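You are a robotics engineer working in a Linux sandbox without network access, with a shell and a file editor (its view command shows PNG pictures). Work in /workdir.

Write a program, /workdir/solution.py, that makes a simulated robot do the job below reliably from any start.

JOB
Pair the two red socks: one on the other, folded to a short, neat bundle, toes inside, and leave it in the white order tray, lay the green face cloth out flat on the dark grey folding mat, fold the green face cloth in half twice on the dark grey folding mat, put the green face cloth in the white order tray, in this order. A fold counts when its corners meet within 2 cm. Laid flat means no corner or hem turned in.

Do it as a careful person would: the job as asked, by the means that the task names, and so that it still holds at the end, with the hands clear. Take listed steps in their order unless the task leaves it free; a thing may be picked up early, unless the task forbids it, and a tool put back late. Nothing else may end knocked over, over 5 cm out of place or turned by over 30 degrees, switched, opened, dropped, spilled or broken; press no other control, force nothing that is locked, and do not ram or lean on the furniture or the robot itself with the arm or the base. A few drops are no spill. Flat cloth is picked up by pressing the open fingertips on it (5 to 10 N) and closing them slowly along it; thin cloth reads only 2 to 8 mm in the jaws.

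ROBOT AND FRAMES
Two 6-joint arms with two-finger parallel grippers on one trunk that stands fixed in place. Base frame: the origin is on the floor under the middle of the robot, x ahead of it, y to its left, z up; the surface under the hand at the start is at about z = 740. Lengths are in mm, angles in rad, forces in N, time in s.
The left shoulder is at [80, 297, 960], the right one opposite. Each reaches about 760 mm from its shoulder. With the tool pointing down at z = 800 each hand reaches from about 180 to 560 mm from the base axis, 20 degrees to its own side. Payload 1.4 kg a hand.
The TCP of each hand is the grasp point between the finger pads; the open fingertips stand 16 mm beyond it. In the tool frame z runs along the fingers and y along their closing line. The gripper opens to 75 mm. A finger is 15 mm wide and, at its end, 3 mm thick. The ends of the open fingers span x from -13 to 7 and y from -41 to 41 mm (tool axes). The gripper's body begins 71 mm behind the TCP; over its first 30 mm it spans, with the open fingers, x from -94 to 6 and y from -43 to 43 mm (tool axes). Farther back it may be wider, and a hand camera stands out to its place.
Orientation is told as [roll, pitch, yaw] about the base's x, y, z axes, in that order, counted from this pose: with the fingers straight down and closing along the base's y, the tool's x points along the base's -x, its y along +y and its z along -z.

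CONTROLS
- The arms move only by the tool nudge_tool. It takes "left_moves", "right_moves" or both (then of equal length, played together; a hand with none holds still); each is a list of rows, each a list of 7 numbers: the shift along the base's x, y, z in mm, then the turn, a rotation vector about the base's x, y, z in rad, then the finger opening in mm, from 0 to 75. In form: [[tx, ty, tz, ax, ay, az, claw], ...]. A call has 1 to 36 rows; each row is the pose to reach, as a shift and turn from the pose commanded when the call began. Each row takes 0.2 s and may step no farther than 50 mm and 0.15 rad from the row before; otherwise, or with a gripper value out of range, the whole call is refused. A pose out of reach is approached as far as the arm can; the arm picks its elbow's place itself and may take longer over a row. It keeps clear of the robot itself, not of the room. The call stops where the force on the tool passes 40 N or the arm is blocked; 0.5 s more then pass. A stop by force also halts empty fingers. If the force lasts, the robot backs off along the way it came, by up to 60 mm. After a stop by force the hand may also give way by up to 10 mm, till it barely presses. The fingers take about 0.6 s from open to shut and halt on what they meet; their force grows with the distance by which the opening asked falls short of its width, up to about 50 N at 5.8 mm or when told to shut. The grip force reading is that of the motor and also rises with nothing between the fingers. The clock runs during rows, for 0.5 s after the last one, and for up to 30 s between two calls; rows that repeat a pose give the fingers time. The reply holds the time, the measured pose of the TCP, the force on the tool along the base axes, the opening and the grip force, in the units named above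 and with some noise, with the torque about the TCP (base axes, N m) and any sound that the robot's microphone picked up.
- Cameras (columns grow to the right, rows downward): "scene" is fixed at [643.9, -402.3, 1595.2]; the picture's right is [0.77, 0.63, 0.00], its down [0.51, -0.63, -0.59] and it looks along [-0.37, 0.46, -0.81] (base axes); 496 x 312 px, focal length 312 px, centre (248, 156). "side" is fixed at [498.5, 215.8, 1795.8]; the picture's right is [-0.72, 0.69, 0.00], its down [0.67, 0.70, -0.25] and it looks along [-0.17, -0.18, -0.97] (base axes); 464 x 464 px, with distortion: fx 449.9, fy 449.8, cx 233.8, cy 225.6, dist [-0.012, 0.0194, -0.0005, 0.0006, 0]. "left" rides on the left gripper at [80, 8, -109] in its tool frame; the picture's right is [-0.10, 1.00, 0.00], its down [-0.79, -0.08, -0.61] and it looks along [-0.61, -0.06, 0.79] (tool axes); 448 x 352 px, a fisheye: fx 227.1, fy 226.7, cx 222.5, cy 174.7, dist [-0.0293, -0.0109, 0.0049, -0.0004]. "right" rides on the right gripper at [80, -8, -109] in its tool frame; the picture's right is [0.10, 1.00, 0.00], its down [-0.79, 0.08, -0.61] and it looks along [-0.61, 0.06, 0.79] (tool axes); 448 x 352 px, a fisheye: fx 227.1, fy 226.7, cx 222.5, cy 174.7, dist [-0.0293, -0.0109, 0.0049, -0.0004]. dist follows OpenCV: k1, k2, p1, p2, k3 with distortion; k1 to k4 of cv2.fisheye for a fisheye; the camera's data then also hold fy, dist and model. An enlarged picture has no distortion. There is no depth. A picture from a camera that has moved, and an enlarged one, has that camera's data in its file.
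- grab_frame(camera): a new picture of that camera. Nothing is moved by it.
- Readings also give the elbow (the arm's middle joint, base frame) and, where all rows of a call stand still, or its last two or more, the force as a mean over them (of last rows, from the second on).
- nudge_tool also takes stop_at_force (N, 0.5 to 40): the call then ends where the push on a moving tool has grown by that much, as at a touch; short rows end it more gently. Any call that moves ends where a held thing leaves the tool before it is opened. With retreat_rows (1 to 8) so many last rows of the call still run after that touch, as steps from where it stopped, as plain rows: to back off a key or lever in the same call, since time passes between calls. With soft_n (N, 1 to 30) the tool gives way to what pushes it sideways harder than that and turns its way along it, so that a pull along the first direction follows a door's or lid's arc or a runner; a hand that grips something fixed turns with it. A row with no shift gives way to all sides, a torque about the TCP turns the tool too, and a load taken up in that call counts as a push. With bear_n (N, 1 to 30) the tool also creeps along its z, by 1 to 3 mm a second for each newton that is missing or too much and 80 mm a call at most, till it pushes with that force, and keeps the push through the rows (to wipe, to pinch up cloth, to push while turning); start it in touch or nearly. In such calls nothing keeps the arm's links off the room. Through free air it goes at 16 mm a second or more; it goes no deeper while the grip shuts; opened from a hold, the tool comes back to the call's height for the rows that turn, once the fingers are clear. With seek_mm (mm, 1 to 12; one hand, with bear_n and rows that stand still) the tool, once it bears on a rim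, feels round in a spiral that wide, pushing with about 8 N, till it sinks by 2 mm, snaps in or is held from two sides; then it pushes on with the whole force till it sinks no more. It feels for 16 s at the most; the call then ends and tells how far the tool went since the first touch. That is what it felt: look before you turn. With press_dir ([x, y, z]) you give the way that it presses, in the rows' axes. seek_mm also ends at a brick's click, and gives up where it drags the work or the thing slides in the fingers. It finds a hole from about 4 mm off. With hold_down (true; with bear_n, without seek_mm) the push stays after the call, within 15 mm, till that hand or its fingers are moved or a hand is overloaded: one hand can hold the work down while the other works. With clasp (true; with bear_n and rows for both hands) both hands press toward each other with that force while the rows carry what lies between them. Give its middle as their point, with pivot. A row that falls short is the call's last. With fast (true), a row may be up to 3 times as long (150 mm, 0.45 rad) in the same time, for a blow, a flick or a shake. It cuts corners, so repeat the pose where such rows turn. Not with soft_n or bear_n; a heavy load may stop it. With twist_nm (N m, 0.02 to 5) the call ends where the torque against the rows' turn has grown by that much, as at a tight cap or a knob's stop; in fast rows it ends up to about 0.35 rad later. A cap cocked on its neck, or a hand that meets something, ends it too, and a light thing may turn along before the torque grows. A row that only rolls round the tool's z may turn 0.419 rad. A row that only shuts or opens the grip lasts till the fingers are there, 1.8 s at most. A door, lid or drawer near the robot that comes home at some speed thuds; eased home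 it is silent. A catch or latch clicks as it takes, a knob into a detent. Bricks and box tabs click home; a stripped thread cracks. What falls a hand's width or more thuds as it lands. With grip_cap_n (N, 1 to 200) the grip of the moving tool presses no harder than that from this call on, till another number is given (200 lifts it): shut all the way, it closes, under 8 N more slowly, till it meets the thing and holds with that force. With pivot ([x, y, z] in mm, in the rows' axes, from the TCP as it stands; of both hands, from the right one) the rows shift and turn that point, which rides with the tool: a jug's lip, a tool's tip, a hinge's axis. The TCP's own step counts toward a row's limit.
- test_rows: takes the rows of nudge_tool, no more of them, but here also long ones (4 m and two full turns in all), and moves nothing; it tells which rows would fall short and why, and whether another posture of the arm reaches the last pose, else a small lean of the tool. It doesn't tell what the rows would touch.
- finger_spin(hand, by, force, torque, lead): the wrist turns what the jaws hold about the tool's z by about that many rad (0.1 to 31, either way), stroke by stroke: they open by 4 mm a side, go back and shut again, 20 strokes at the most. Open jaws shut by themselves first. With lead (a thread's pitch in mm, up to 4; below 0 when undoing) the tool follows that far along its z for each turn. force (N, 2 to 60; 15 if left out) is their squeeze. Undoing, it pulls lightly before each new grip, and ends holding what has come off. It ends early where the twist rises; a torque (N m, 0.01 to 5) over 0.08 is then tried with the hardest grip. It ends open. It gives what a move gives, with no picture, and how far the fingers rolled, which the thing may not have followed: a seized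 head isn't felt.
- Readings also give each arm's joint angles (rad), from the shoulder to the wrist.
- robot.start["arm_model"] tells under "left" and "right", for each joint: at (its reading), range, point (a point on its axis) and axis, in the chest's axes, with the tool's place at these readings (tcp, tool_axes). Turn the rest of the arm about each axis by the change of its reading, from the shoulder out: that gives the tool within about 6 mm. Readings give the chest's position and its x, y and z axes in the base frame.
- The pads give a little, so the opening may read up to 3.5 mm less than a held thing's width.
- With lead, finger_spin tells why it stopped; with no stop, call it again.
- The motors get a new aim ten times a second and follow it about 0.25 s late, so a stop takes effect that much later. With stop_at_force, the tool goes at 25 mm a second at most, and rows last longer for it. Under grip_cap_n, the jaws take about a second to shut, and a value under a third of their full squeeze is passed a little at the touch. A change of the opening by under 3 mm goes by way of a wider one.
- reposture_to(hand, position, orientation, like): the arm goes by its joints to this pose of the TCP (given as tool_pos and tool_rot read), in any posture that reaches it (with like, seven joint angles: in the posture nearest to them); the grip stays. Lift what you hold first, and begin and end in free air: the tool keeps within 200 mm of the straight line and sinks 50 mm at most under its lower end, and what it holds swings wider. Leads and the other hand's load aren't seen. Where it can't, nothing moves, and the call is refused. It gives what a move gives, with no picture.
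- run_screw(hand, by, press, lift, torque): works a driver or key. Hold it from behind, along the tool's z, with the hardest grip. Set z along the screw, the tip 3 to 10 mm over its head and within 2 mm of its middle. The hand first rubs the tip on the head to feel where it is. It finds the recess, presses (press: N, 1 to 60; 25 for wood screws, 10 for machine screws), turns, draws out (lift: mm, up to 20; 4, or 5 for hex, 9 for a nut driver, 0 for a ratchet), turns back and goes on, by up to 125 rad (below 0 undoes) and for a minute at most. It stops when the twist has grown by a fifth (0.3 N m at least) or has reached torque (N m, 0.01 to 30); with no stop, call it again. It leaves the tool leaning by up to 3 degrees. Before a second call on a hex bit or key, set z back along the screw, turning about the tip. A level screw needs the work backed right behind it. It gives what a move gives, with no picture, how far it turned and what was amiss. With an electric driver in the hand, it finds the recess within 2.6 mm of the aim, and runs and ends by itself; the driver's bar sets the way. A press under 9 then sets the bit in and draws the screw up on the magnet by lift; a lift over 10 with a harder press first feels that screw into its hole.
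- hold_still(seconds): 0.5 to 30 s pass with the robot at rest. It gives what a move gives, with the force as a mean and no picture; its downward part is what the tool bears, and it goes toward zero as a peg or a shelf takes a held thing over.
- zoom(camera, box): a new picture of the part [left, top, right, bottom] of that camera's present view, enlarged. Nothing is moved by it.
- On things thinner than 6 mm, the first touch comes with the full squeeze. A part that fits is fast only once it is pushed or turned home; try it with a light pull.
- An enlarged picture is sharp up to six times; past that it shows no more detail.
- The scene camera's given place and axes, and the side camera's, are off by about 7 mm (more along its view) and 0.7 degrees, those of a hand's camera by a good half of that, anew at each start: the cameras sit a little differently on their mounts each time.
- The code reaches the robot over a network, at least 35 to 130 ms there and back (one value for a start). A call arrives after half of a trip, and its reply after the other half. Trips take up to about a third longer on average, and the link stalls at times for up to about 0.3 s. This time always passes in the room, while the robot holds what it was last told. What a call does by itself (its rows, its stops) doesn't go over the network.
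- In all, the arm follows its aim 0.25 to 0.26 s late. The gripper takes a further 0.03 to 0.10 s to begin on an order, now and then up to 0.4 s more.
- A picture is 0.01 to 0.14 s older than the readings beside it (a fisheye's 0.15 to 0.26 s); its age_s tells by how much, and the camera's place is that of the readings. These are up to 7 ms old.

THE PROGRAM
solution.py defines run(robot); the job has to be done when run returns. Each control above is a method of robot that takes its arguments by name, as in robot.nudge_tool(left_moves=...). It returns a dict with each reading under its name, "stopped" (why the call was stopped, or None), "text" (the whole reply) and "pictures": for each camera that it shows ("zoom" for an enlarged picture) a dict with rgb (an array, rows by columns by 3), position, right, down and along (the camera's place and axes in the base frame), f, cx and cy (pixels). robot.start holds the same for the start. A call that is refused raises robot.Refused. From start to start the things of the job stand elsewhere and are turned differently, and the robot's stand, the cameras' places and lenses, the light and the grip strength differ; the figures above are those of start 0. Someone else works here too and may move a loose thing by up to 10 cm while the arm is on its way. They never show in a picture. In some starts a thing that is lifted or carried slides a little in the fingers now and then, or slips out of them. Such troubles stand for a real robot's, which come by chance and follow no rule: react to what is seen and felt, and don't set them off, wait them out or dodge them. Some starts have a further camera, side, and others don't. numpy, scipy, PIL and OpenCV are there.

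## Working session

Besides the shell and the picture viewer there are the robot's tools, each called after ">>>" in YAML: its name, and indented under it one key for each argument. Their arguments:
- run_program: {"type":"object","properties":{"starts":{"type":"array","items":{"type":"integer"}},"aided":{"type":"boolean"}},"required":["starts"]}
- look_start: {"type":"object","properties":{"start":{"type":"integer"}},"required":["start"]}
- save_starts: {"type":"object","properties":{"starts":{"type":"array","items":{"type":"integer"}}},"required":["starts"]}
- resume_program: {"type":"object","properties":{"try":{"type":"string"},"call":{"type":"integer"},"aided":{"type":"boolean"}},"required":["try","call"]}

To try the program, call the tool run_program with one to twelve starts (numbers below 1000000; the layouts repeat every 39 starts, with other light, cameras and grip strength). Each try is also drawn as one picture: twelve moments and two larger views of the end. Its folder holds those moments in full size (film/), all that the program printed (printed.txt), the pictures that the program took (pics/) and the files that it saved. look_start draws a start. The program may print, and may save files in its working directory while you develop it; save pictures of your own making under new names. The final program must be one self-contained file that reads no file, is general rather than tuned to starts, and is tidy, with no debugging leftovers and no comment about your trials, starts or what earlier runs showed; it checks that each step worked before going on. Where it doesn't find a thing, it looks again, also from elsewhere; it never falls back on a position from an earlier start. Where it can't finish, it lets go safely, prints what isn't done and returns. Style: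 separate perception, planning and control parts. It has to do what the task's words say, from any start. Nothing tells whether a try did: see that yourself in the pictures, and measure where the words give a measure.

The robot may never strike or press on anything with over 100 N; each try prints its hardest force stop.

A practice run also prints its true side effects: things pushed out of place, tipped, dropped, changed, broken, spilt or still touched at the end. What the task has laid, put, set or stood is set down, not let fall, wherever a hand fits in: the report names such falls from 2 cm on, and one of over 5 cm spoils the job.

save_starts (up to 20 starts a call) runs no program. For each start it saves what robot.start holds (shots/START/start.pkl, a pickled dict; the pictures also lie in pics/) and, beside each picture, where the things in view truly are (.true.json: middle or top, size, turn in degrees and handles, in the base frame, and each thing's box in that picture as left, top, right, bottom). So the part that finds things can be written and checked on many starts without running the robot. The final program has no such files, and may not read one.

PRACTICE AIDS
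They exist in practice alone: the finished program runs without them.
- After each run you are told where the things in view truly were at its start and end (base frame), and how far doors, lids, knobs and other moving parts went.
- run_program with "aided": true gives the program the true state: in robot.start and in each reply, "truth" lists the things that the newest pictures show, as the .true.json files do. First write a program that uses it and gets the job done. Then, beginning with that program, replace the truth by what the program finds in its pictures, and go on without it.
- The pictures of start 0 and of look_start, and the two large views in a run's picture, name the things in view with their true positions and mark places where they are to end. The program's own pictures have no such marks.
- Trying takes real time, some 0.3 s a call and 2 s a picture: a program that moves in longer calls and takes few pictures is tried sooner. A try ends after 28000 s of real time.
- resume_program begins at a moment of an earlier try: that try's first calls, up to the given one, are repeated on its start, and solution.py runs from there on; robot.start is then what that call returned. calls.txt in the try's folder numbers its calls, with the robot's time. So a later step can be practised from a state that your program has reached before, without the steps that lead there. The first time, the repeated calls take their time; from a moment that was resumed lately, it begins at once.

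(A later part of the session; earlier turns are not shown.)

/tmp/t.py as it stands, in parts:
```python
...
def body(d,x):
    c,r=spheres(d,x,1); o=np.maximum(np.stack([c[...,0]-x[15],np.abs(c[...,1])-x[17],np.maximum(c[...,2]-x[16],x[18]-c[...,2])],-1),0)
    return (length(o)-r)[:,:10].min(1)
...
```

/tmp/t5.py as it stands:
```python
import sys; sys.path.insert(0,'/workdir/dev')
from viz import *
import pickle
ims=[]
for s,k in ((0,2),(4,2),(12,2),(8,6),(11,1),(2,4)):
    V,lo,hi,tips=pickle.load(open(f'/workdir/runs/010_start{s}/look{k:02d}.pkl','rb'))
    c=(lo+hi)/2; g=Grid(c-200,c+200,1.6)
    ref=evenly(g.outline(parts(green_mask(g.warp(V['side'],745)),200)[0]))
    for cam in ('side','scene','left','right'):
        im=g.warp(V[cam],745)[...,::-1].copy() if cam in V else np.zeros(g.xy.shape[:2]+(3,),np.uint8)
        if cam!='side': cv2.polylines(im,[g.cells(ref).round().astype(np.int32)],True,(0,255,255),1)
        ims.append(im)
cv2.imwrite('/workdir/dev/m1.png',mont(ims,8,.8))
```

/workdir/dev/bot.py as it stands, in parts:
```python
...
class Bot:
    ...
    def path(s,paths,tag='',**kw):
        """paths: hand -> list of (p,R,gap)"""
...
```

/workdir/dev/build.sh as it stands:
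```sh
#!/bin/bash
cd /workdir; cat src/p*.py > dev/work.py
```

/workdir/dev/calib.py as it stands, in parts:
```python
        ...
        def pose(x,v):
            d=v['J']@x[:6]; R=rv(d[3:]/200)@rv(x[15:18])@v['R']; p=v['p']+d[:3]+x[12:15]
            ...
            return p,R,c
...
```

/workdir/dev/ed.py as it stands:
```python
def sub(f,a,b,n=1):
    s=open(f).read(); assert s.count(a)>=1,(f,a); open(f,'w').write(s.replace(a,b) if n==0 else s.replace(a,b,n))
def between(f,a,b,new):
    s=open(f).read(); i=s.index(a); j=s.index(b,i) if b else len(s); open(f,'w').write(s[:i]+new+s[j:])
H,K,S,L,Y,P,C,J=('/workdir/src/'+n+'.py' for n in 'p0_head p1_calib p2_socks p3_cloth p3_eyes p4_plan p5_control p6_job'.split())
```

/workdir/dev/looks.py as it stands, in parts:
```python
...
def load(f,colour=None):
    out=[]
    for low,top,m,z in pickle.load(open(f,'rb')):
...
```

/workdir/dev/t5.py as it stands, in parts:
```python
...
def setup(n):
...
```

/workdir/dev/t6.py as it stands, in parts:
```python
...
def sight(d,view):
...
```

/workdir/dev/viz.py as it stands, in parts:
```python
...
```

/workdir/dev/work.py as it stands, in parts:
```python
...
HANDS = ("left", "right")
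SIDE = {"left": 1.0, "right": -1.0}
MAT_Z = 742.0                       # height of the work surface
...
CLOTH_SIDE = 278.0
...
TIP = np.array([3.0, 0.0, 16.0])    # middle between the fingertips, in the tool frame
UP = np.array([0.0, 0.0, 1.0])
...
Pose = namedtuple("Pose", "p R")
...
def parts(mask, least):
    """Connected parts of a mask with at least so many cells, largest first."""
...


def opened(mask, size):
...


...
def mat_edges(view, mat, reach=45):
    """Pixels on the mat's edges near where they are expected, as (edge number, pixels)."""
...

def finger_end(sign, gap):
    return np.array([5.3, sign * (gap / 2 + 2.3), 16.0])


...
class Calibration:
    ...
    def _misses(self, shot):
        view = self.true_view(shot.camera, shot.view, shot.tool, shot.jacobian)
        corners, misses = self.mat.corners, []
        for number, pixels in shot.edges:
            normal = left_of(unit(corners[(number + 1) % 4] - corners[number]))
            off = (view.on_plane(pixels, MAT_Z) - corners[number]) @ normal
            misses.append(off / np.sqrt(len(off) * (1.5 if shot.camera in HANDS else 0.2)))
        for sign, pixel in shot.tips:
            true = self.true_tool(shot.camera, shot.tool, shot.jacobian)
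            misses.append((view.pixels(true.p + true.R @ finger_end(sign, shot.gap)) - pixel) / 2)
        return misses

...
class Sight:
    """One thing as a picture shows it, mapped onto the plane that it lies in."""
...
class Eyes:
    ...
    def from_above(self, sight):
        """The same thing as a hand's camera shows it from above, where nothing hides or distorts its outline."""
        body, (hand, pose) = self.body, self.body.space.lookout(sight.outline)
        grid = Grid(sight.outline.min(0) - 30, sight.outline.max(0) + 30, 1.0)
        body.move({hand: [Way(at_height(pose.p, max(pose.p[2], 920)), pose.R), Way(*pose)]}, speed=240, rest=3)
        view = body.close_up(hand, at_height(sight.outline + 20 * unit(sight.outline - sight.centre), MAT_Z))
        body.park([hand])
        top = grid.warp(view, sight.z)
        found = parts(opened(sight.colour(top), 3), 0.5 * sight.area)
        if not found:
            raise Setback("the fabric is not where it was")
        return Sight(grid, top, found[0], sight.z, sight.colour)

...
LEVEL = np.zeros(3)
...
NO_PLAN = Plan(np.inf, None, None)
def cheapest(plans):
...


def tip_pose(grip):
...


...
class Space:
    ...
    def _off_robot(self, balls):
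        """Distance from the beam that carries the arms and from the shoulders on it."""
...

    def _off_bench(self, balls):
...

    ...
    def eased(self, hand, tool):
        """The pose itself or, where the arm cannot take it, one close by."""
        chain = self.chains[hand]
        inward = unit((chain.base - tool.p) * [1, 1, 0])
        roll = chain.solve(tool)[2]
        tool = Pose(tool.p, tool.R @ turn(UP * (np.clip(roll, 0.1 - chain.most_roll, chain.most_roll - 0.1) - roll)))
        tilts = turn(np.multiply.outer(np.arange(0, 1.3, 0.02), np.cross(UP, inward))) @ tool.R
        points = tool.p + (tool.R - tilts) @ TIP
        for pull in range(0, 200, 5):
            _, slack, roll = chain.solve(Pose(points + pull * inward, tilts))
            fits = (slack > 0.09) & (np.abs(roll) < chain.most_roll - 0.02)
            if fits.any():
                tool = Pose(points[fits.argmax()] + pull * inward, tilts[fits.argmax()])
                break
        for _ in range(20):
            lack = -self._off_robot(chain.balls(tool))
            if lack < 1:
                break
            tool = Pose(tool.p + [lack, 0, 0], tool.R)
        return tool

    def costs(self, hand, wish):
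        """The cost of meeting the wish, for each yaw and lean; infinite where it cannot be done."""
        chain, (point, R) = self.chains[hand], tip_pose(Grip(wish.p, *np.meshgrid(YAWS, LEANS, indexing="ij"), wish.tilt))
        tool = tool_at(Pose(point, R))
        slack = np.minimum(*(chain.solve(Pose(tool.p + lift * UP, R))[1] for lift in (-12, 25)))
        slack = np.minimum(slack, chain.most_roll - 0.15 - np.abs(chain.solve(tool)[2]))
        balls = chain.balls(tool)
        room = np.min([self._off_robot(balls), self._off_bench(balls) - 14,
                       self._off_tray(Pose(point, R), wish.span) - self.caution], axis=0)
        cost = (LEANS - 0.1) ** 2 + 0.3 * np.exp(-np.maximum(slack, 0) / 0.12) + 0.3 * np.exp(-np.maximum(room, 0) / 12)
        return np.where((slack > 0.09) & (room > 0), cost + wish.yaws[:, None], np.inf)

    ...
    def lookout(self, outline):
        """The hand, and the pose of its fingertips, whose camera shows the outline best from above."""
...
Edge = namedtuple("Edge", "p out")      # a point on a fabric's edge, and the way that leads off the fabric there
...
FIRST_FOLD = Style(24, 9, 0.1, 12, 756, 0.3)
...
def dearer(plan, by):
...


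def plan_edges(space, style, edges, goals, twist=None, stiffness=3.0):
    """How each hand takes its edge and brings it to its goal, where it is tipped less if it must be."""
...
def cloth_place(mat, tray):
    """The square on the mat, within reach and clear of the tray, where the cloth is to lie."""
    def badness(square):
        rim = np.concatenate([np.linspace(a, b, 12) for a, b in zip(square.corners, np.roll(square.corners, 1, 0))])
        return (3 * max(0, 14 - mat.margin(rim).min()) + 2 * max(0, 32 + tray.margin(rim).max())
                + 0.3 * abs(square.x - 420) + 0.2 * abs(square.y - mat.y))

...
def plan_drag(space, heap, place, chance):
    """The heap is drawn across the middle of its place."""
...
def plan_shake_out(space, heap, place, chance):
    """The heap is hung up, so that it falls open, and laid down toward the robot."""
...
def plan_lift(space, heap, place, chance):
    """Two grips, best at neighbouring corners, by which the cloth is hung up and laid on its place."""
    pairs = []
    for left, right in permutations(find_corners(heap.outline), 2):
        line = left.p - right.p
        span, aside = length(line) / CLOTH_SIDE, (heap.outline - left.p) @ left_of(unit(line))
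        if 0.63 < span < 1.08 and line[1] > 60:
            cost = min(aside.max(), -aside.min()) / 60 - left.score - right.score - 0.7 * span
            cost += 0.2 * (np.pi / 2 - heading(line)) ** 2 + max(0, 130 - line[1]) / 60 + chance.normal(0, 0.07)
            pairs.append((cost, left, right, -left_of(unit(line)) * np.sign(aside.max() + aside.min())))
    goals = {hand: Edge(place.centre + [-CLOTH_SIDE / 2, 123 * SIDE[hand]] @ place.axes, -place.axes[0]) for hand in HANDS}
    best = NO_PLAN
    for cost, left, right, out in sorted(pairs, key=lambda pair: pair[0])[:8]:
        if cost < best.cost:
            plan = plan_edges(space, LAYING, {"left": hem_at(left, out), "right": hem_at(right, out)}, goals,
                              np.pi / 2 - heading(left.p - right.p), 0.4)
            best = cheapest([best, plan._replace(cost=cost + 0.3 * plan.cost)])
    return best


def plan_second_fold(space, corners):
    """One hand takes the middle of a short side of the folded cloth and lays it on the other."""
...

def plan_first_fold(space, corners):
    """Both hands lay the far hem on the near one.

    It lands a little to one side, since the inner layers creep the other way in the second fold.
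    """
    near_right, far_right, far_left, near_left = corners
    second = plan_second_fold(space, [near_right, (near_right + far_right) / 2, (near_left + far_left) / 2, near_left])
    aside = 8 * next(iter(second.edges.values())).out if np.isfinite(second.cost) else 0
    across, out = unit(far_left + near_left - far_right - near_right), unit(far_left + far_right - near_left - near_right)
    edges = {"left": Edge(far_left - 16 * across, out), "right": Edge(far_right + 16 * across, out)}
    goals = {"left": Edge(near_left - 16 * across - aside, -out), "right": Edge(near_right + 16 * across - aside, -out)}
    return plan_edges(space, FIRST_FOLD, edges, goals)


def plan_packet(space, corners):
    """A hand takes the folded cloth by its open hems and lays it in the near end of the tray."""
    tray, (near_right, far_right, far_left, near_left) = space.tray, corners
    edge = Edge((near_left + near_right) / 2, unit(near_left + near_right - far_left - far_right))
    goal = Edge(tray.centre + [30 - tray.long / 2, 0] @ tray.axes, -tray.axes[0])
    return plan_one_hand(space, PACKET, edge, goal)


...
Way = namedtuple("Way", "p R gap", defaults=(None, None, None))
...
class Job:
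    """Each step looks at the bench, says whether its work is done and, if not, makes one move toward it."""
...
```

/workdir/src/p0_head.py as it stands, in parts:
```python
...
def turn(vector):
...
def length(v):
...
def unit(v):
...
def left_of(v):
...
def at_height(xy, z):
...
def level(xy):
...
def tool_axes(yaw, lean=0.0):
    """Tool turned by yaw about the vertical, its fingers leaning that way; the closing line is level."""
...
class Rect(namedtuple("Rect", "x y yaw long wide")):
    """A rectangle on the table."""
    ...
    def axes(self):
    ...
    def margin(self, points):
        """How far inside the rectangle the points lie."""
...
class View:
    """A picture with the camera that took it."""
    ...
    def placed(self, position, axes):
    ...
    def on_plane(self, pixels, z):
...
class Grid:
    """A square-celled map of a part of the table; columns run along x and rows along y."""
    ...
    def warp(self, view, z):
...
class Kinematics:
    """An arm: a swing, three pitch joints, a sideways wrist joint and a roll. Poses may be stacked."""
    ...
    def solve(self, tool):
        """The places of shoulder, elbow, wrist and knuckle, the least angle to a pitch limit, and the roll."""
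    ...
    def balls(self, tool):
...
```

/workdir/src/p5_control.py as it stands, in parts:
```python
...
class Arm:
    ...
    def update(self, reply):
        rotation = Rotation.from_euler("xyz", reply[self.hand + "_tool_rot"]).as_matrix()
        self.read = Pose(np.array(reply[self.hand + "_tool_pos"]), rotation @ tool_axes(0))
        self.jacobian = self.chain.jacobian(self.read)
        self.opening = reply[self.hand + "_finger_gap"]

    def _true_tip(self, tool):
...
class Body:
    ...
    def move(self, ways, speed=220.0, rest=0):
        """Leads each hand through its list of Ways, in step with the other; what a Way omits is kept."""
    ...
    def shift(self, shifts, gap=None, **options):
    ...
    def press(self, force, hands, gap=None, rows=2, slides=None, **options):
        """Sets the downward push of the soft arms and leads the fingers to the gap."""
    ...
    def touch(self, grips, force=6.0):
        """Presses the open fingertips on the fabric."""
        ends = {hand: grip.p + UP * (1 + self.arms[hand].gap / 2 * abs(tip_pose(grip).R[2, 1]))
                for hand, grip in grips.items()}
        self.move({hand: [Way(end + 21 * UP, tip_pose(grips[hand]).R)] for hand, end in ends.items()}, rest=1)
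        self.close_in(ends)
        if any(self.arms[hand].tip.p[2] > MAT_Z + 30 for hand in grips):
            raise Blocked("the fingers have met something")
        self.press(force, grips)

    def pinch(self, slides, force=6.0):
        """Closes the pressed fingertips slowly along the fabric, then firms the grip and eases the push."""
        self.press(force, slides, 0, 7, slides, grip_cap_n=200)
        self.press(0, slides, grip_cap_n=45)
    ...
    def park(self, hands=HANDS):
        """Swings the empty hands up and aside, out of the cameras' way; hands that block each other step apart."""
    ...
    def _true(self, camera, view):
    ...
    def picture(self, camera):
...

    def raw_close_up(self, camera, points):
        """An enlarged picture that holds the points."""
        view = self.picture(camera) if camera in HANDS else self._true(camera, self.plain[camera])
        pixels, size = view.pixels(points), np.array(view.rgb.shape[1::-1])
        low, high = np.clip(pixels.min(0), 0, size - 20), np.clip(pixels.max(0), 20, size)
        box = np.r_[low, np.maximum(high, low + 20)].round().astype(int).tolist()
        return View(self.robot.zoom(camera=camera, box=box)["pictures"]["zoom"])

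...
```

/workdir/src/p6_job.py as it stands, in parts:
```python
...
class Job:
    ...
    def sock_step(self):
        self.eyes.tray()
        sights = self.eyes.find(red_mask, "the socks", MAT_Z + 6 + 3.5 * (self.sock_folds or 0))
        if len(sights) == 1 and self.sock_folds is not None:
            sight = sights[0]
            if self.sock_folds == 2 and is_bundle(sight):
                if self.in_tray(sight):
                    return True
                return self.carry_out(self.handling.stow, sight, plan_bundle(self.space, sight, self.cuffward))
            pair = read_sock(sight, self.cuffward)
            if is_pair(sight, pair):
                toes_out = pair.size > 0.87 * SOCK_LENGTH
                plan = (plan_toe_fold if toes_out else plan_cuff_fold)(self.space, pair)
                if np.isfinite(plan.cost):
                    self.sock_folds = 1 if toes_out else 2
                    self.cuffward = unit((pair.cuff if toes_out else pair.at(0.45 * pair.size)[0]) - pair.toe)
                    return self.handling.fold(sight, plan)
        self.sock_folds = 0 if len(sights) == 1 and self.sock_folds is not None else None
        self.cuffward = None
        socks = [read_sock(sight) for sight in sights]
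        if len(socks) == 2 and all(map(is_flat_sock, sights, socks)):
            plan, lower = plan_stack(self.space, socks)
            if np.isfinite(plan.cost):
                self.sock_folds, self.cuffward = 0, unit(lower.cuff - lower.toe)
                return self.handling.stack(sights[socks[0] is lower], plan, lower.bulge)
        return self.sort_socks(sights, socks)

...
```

View /workdir/dev/m1.png

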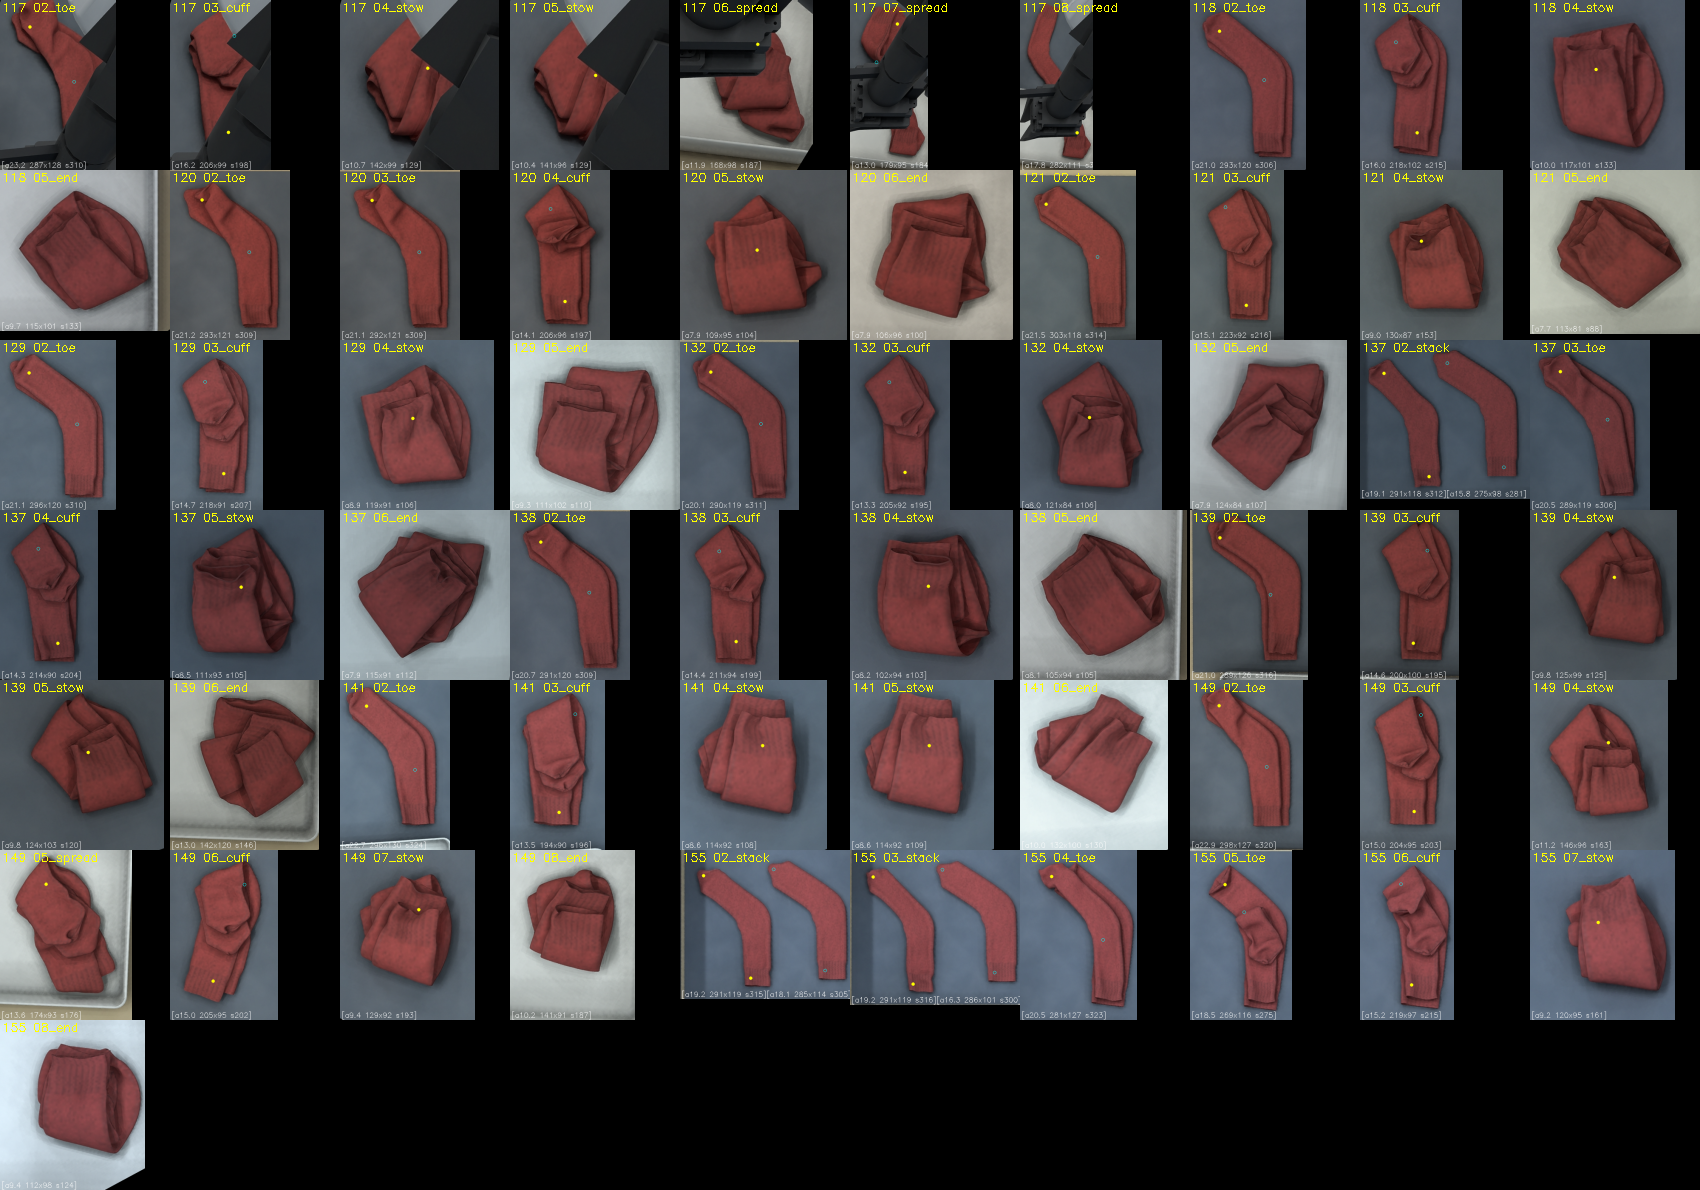

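```bash
cd /workdir && cat > /tmp/e.py <<'E'
import sys; sys.path.insert(0,'/workdir/dev')
from ed import *
sub(K,'def finger_end(','''def edge_misses(view, edges, mat):
    """How far off the mat's edges their pixels fall, for each edge."""
    corners = mat.corners
    return [(view.on_plane(pixels, MAT_Z) - corners[number]) @ left_of(unit(corners[(number + 1) % 4] - corners[number]))
            for number, pixels in edges]


def squared_up(close, wide, mat):
    """A close view, corrected as much as it takes to put the mat in its place in the wide view from the same spot."""
    edges = mat_edges(wide, mat, 30)

    def moved(view, x):
        return view.placed(view.position + 5 * x[:3], view.axes @ turn(0.012 * x[3:]))

    def misses(x):
        return np.concatenate([x] + [off / np.sqrt(0.3 * len(off)) for off in edge_misses(moved(wide, x), edges, mat)])

    return moved(close, least_squares(misses, np.zeros(6), loss="soft_l1").x)


def finger_end(''')
between(K,'        corners, misses = self.mat.corners, []','        for sign, pixel in shot.tips','''        misses = [off / np.sqrt(len(off) * (1.5 if shot.camera in HANDS else 0.2))
                  for off in edge_misses(view, shot.edges, self.mat)]
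''')
between(C,'    def raw_close_up(',None,'''    def raw_close_up(self, camera, points, wide=None):
        """An enlarged picture that holds the points; for a hand's camera, its present wide view is needed."""
        wide = wide or self._true(camera, self.plain[camera])
        pixels, size = wide.pixels(points), np.array(wide.rgb.shape[1::-1])
        low, high = np.clip(pixels.min(0), 0, size - 20), np.clip(pixels.max(0), 20, size)
        box = np.r_[low, np.maximum(high, low + 20)].round().astype(int).tolist()
        return View(self.robot.zoom(camera=camera, box=box)["pictures"]["zoom"])

    def close_up(self, camera, points, wide=None):
        return self._true(camera, self.raw_close_up(camera, points, wide))
''')
between(Y,'        view = body.close_up(hand, at_h','        found = parts(opened(sight','''        wide = body.picture(hand)
        close = body.close_up(hand, at_height(sight.outline + 22 * unit(sight.outline - sight.centre), MAT_Z), wide)
        body.park([hand])
        top = grid.warp(squared_up(close, wide, body.calibration.mat), sight.z)
''')
# eased: both ways
sub(P,'''        tilts = turn(np.multiply.outer(np.arange(0, 1.3, 0.02), np.cross(UP, inward))) @ tool.R
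''','''        tilts = turn(np.multiply.outer(sorted(np.arange(-25, 65) * 0.02, key=abs), np.cross(UP, inward))) @ tool.R
''')
sub(P,'fits = (slack > 0.09)','fits = (slack > 0.07)')
sub(P,'''        slack = np.minimum(*(chain.solve(Pose(tool.p + lift * UP, R))[1] for lift in (-12, 25)))
''','''        outward = unit((tool.p - chain.base) * [1, 1, 0])
        strays = (25 * UP, -8 * UP, level(wish.span) / 2 + 6 * outward - 14 * UP)
        slack = np.min([chain.solve(Pose(tool.p + stray, R))[1] for stray in strays], axis=0)
''')
sub(P,'np.where((slack > 0.09) & (room > 0)','np.where((slack > 0.1) & (room > 0)')
between(C,'        ends = {hand: grip.p + UP * (1 + self','        self.move({hand: [Way(end + 21','''        ends = {hand: grip.p + UP * (np.abs(tip_pose(grip).R[2, :2]) @ [6, self.arms[hand].gap / 2])
                for hand, grip in grips.items()}
''')
sub(C,'''        self.press(force, grips)
''','''        self.press(force, grips)
        too_hard = [hand for hand in grips if self.arms[hand].push > force + 9]
        if too_hard:
            self.shift(dict.fromkeys(too_hard, 3 * UP))
''')
sub(C,'''        self.opening = reply[self.hand + "_finger_gap"]
''','''        self.opening, self.push = reply[self.hand + "_finger_gap"], reply[self.hand + "_contact_force"][2]
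''')
sub(P,'''place.centre + [-CLOTH_SIDE / 2, 123 * SIDE[hand]]''','''place.centre + [-CLOTH_SIDE / 2 - 10, 123 * SIDE[hand]]''')
between(P,'def plan_first_fold(','def plan_packet(','''def plan_first_fold(space, corners):
    """Both hands lay the far hem on the near one; they hold it as close to its corners as they can."""
    near_right, far_right, far_left, near_left = corners
    across, out = unit(far_left + near_left - far_right - near_right), unit(far_left + far_right - near_left - near_right)
    best = NO_PLAN
    for inset, less_tilt in product((16, 30, 44), (0, 0.08)):
        awkward = (inset - 16) / 20 + 10 * less_tilt
        if awkward < best.cost:
            edges = {"left": Edge(far_left - inset * across, out), "right": Edge(far_right + 16 * across, out)}
            goals = {"left": Edge(near_left - inset * across, -out), "right": Edge(near_right + 16 * across, -out)}
            plan = plan_edges(space, FIRST_FOLD._replace(tilt=FIRST_FOLD.tilt - less_tilt), edges, goals)
            best = cheapest([best, dearer(plan, awkward)])
    return best


''')
sub(P,'3 * max(0, 14 - mat.margin(rim).min())','3 * max(0, 10 - mat.margin(rim).min())')
sub(J,'''            sight = sights[0]
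            if self.sock_folds == 2''','''            sight = sights[0] = self.eyes.from_above(sights[0])
            if self.sock_folds == 2''')
E
python /tmp/e.py && bash dev/build.sh && cat > dev/dry.py <<'E'
"""dry run of the manoeuvres on a perfect robot: reports infeasible plans and bad rows"""
import sys; sys.path.insert(0,'/workdir/dev')
from t5 import *
import types
class Fake:
    class Refused(Exception): pass
    def __init__(s,n):
        s.start=pickle.load(open(f'/workdir/shots/{n}/start.pkl','rb')); s.r=dict(s.start); s.bad=[]; s.tag=''; s.rows=0
    def nudge_tool(s,**kw):
        b=s.body; poses={h:[b.arms[h].command] for h in HANDS}
        for h in HANDS:
            c=b.arms[h].command
            for m in kw.get(h+'_moves',[]): poses[h].append(Pose(c.p+m[:3],turn(m[3:6])@c.R))
            if h+'_moves' in kw:
                P=poses[h][-1]; s.r[h+'_tool_pos']=P.p; s.r[h+'_tool_rot']=Rotation.from_matrix(P.R@tool_axes(0).T).as_euler('xyz'); s.r[h+'_finger_gap']=max(kw[h+'_moves'][-1][6],6)
        n=max(map(len,poses.values())); s.rows+=n-1; B={}
        for h in HANDS:
            L=poses[h]+poses[h][-1:]*(n-len(poses[h])); T=Pose(np.array([p.p for p in L]),np.array([p.R for p in L])); ch=b.arms[h].chain
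            _,sl,roll=ch.solve(T); B[h]=ch.balls(T)
            if h+'_moves' not in kw: continue
            k=sl.argmin()
            if sl[k]<(0.03 if 'grip_cap_n' not in kw else 0.0): s.bad.append(f'{s.tag}:{h[0]} slack{sl[k]:.2f}@{T.p[k]}')
            if np.abs(roll).max()>ch.most_roll-.01 or np.abs(np.diff(roll)).max()>.5: s.bad.append(f'{s.tag}:{h[0]} roll')
            if b.space._off_robot(B[h]).min()<-8: s.bad.append(f'{s.tag}:{h[0]} robot{b.space._off_robot(B[h]).min():.0f}')
            if b.space._off_bench(B[h]).min()<2: s.bad.append(f'{s.tag}:{h[0]} bench{b.space._off_bench(B[h]).min():.0f}')
            tip=T.p+T.R@TIP; m=b.space.tray.margin(tip)
            if ((m>-8)&(m<14)&(tip[:,2]<788)).any(): s.bad.append(f'{s.tag}:{h[0]} rim')
        d=(length(B['left'][:,:,None]-B['right'][:,None])-Kinematics.RADII[:,None]-Kinematics.RADII).min()
        if d<-6: s.bad.append(f'{s.tag}:arms{d:.0f}')
        s.r['stopped']=None; return s.r
def rectsight(r,z=745):
    g=Grid(r.centre-230,r.centre+230,1.); return Sight(g,np.zeros(g.xy.shape[:2]+(3,),np.uint8),r.margin(g.xy)>0,z,green_mask)
def go(n,rng,reps=2):
    sp,mat,tray,S,socks=setup(n); F=Fake(n); job=Job(F); b=F.body=job.body; b.space.tray=tray; sp=b.space; Hd=job.handling
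    job.eyes.recheck=lambda s,g:g; job.eyes.tray_shift=lambda:LEVEL; b.park(); F.bad=[]; costs={}
    def do(tag,f,sight,plan,*a):
        F.tag=tag; costs.setdefault(tag,[]).append(round(float(plan.cost),1))
        if np.isfinite(plan.cost): f(sight,plan,*a)
    def look(sight):
        F.tag='look'; h,pose=sp.lookout(sight.outline); b.move({h:[Way(at_height(pose.p,max(pose.p[2],920)),pose.R),Way(*pose)]}); b.park([h])
    pl=cloth_place(mat,tray)
    for _ in range(reps):
        r=Rect(*(pl.centre+rng.normal(0,7,2)),rng.normal(0,.03),278,278); x=rectsight(r); q=r.corners; look(x)
        do('f1',Hd.fold,x,plan_first_fold(sp,q)); do('relay',Hd.lay_out,x,plan_lift(sp,x,pl,rng))
        r=Rect(*(r.centre-70*r.axes[0]),r.yaw,139,284); x=rectsight(r); look(x); P=plan_second_fold(sp,r.corners); do('f2',Hd.fold,x,P)
        do('shake',Hd.spread,x,plan_shake_out(sp,x,pl,rng))
        if P.first:
            r=Rect(*(r.centre+70*next(iter(P.goals.values())).out),r.yaw,142,146); x=rectsight(r); look(x); do('pk',Hd.stow,x,plan_packet(sp,r.corners))
        x=rectsight(Rect(*(tray.centre-70*tray.axes[0]),tray.yaw+.2,142,146)); look(x); do('out',Hd.spread,x,plan_shake_out(sp,x,pl,rng))
        x=rectsight(Rect(*(mat.centre+[rng.normal(0,30),-280]),rng.uniform(0,3),220,170)); do('drag',Hd.drag,x,plan_drag(sp,x,pl,rng))
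        x=rectsight(Rect(*(pl.centre+[0,-50]),rng.uniform(0,3),250,230)); do('lay',Hd.lay_out,x,plan_lift(sp,x,pl,rng))
    print(n,mat.centre,' '.join(f'{k}{max(v)}' for k,v in costs.items() if max(v)>2.5),'|',' '.join(dict.fromkeys(F.bad))[:420],flush=True)
if __name__=='__main__':
    for n in map(int,sys.argv[1].split(',')): go(n,np.random.default_rng(n))
E
(for p in 0,1,3,4,7,12 20,22,24,8,14,2; do timeout 560 python dev/dry.py $p > /tmp/d_${p%%,*}.txt 2>&1 & done; wait; cat /tmp/d_0.txt /tmp/d_20.txt)
```

```text
0 [350. 130.]  | 
1 [500. -70.]  | f1:l bench-9 f1:l bench-6 relay:l rim lay:l rim
3 [350.  80.]  | relay:l rim lay:l rim
4 [400.  80.]  | 
7 [350.  80.]  | 
12 [500. 130.] f1inf | relay:l rim lay:l rim shake:r bench1
20 [350. -70.]  | 
22 [500. 130.]  | relay:l rim lay:l rim
24 [400. -20.]  | f1:l bench-2 f1:l bench-0 f1:l bench-4
8 [500. -20.]  | f1:l bench-2 f1:l bench1 relay:l rim lay:l rim f1:l bench2
14 [400. 130.]  | 
2 [450. -20.]  | relay:l rim lay:l rim
```

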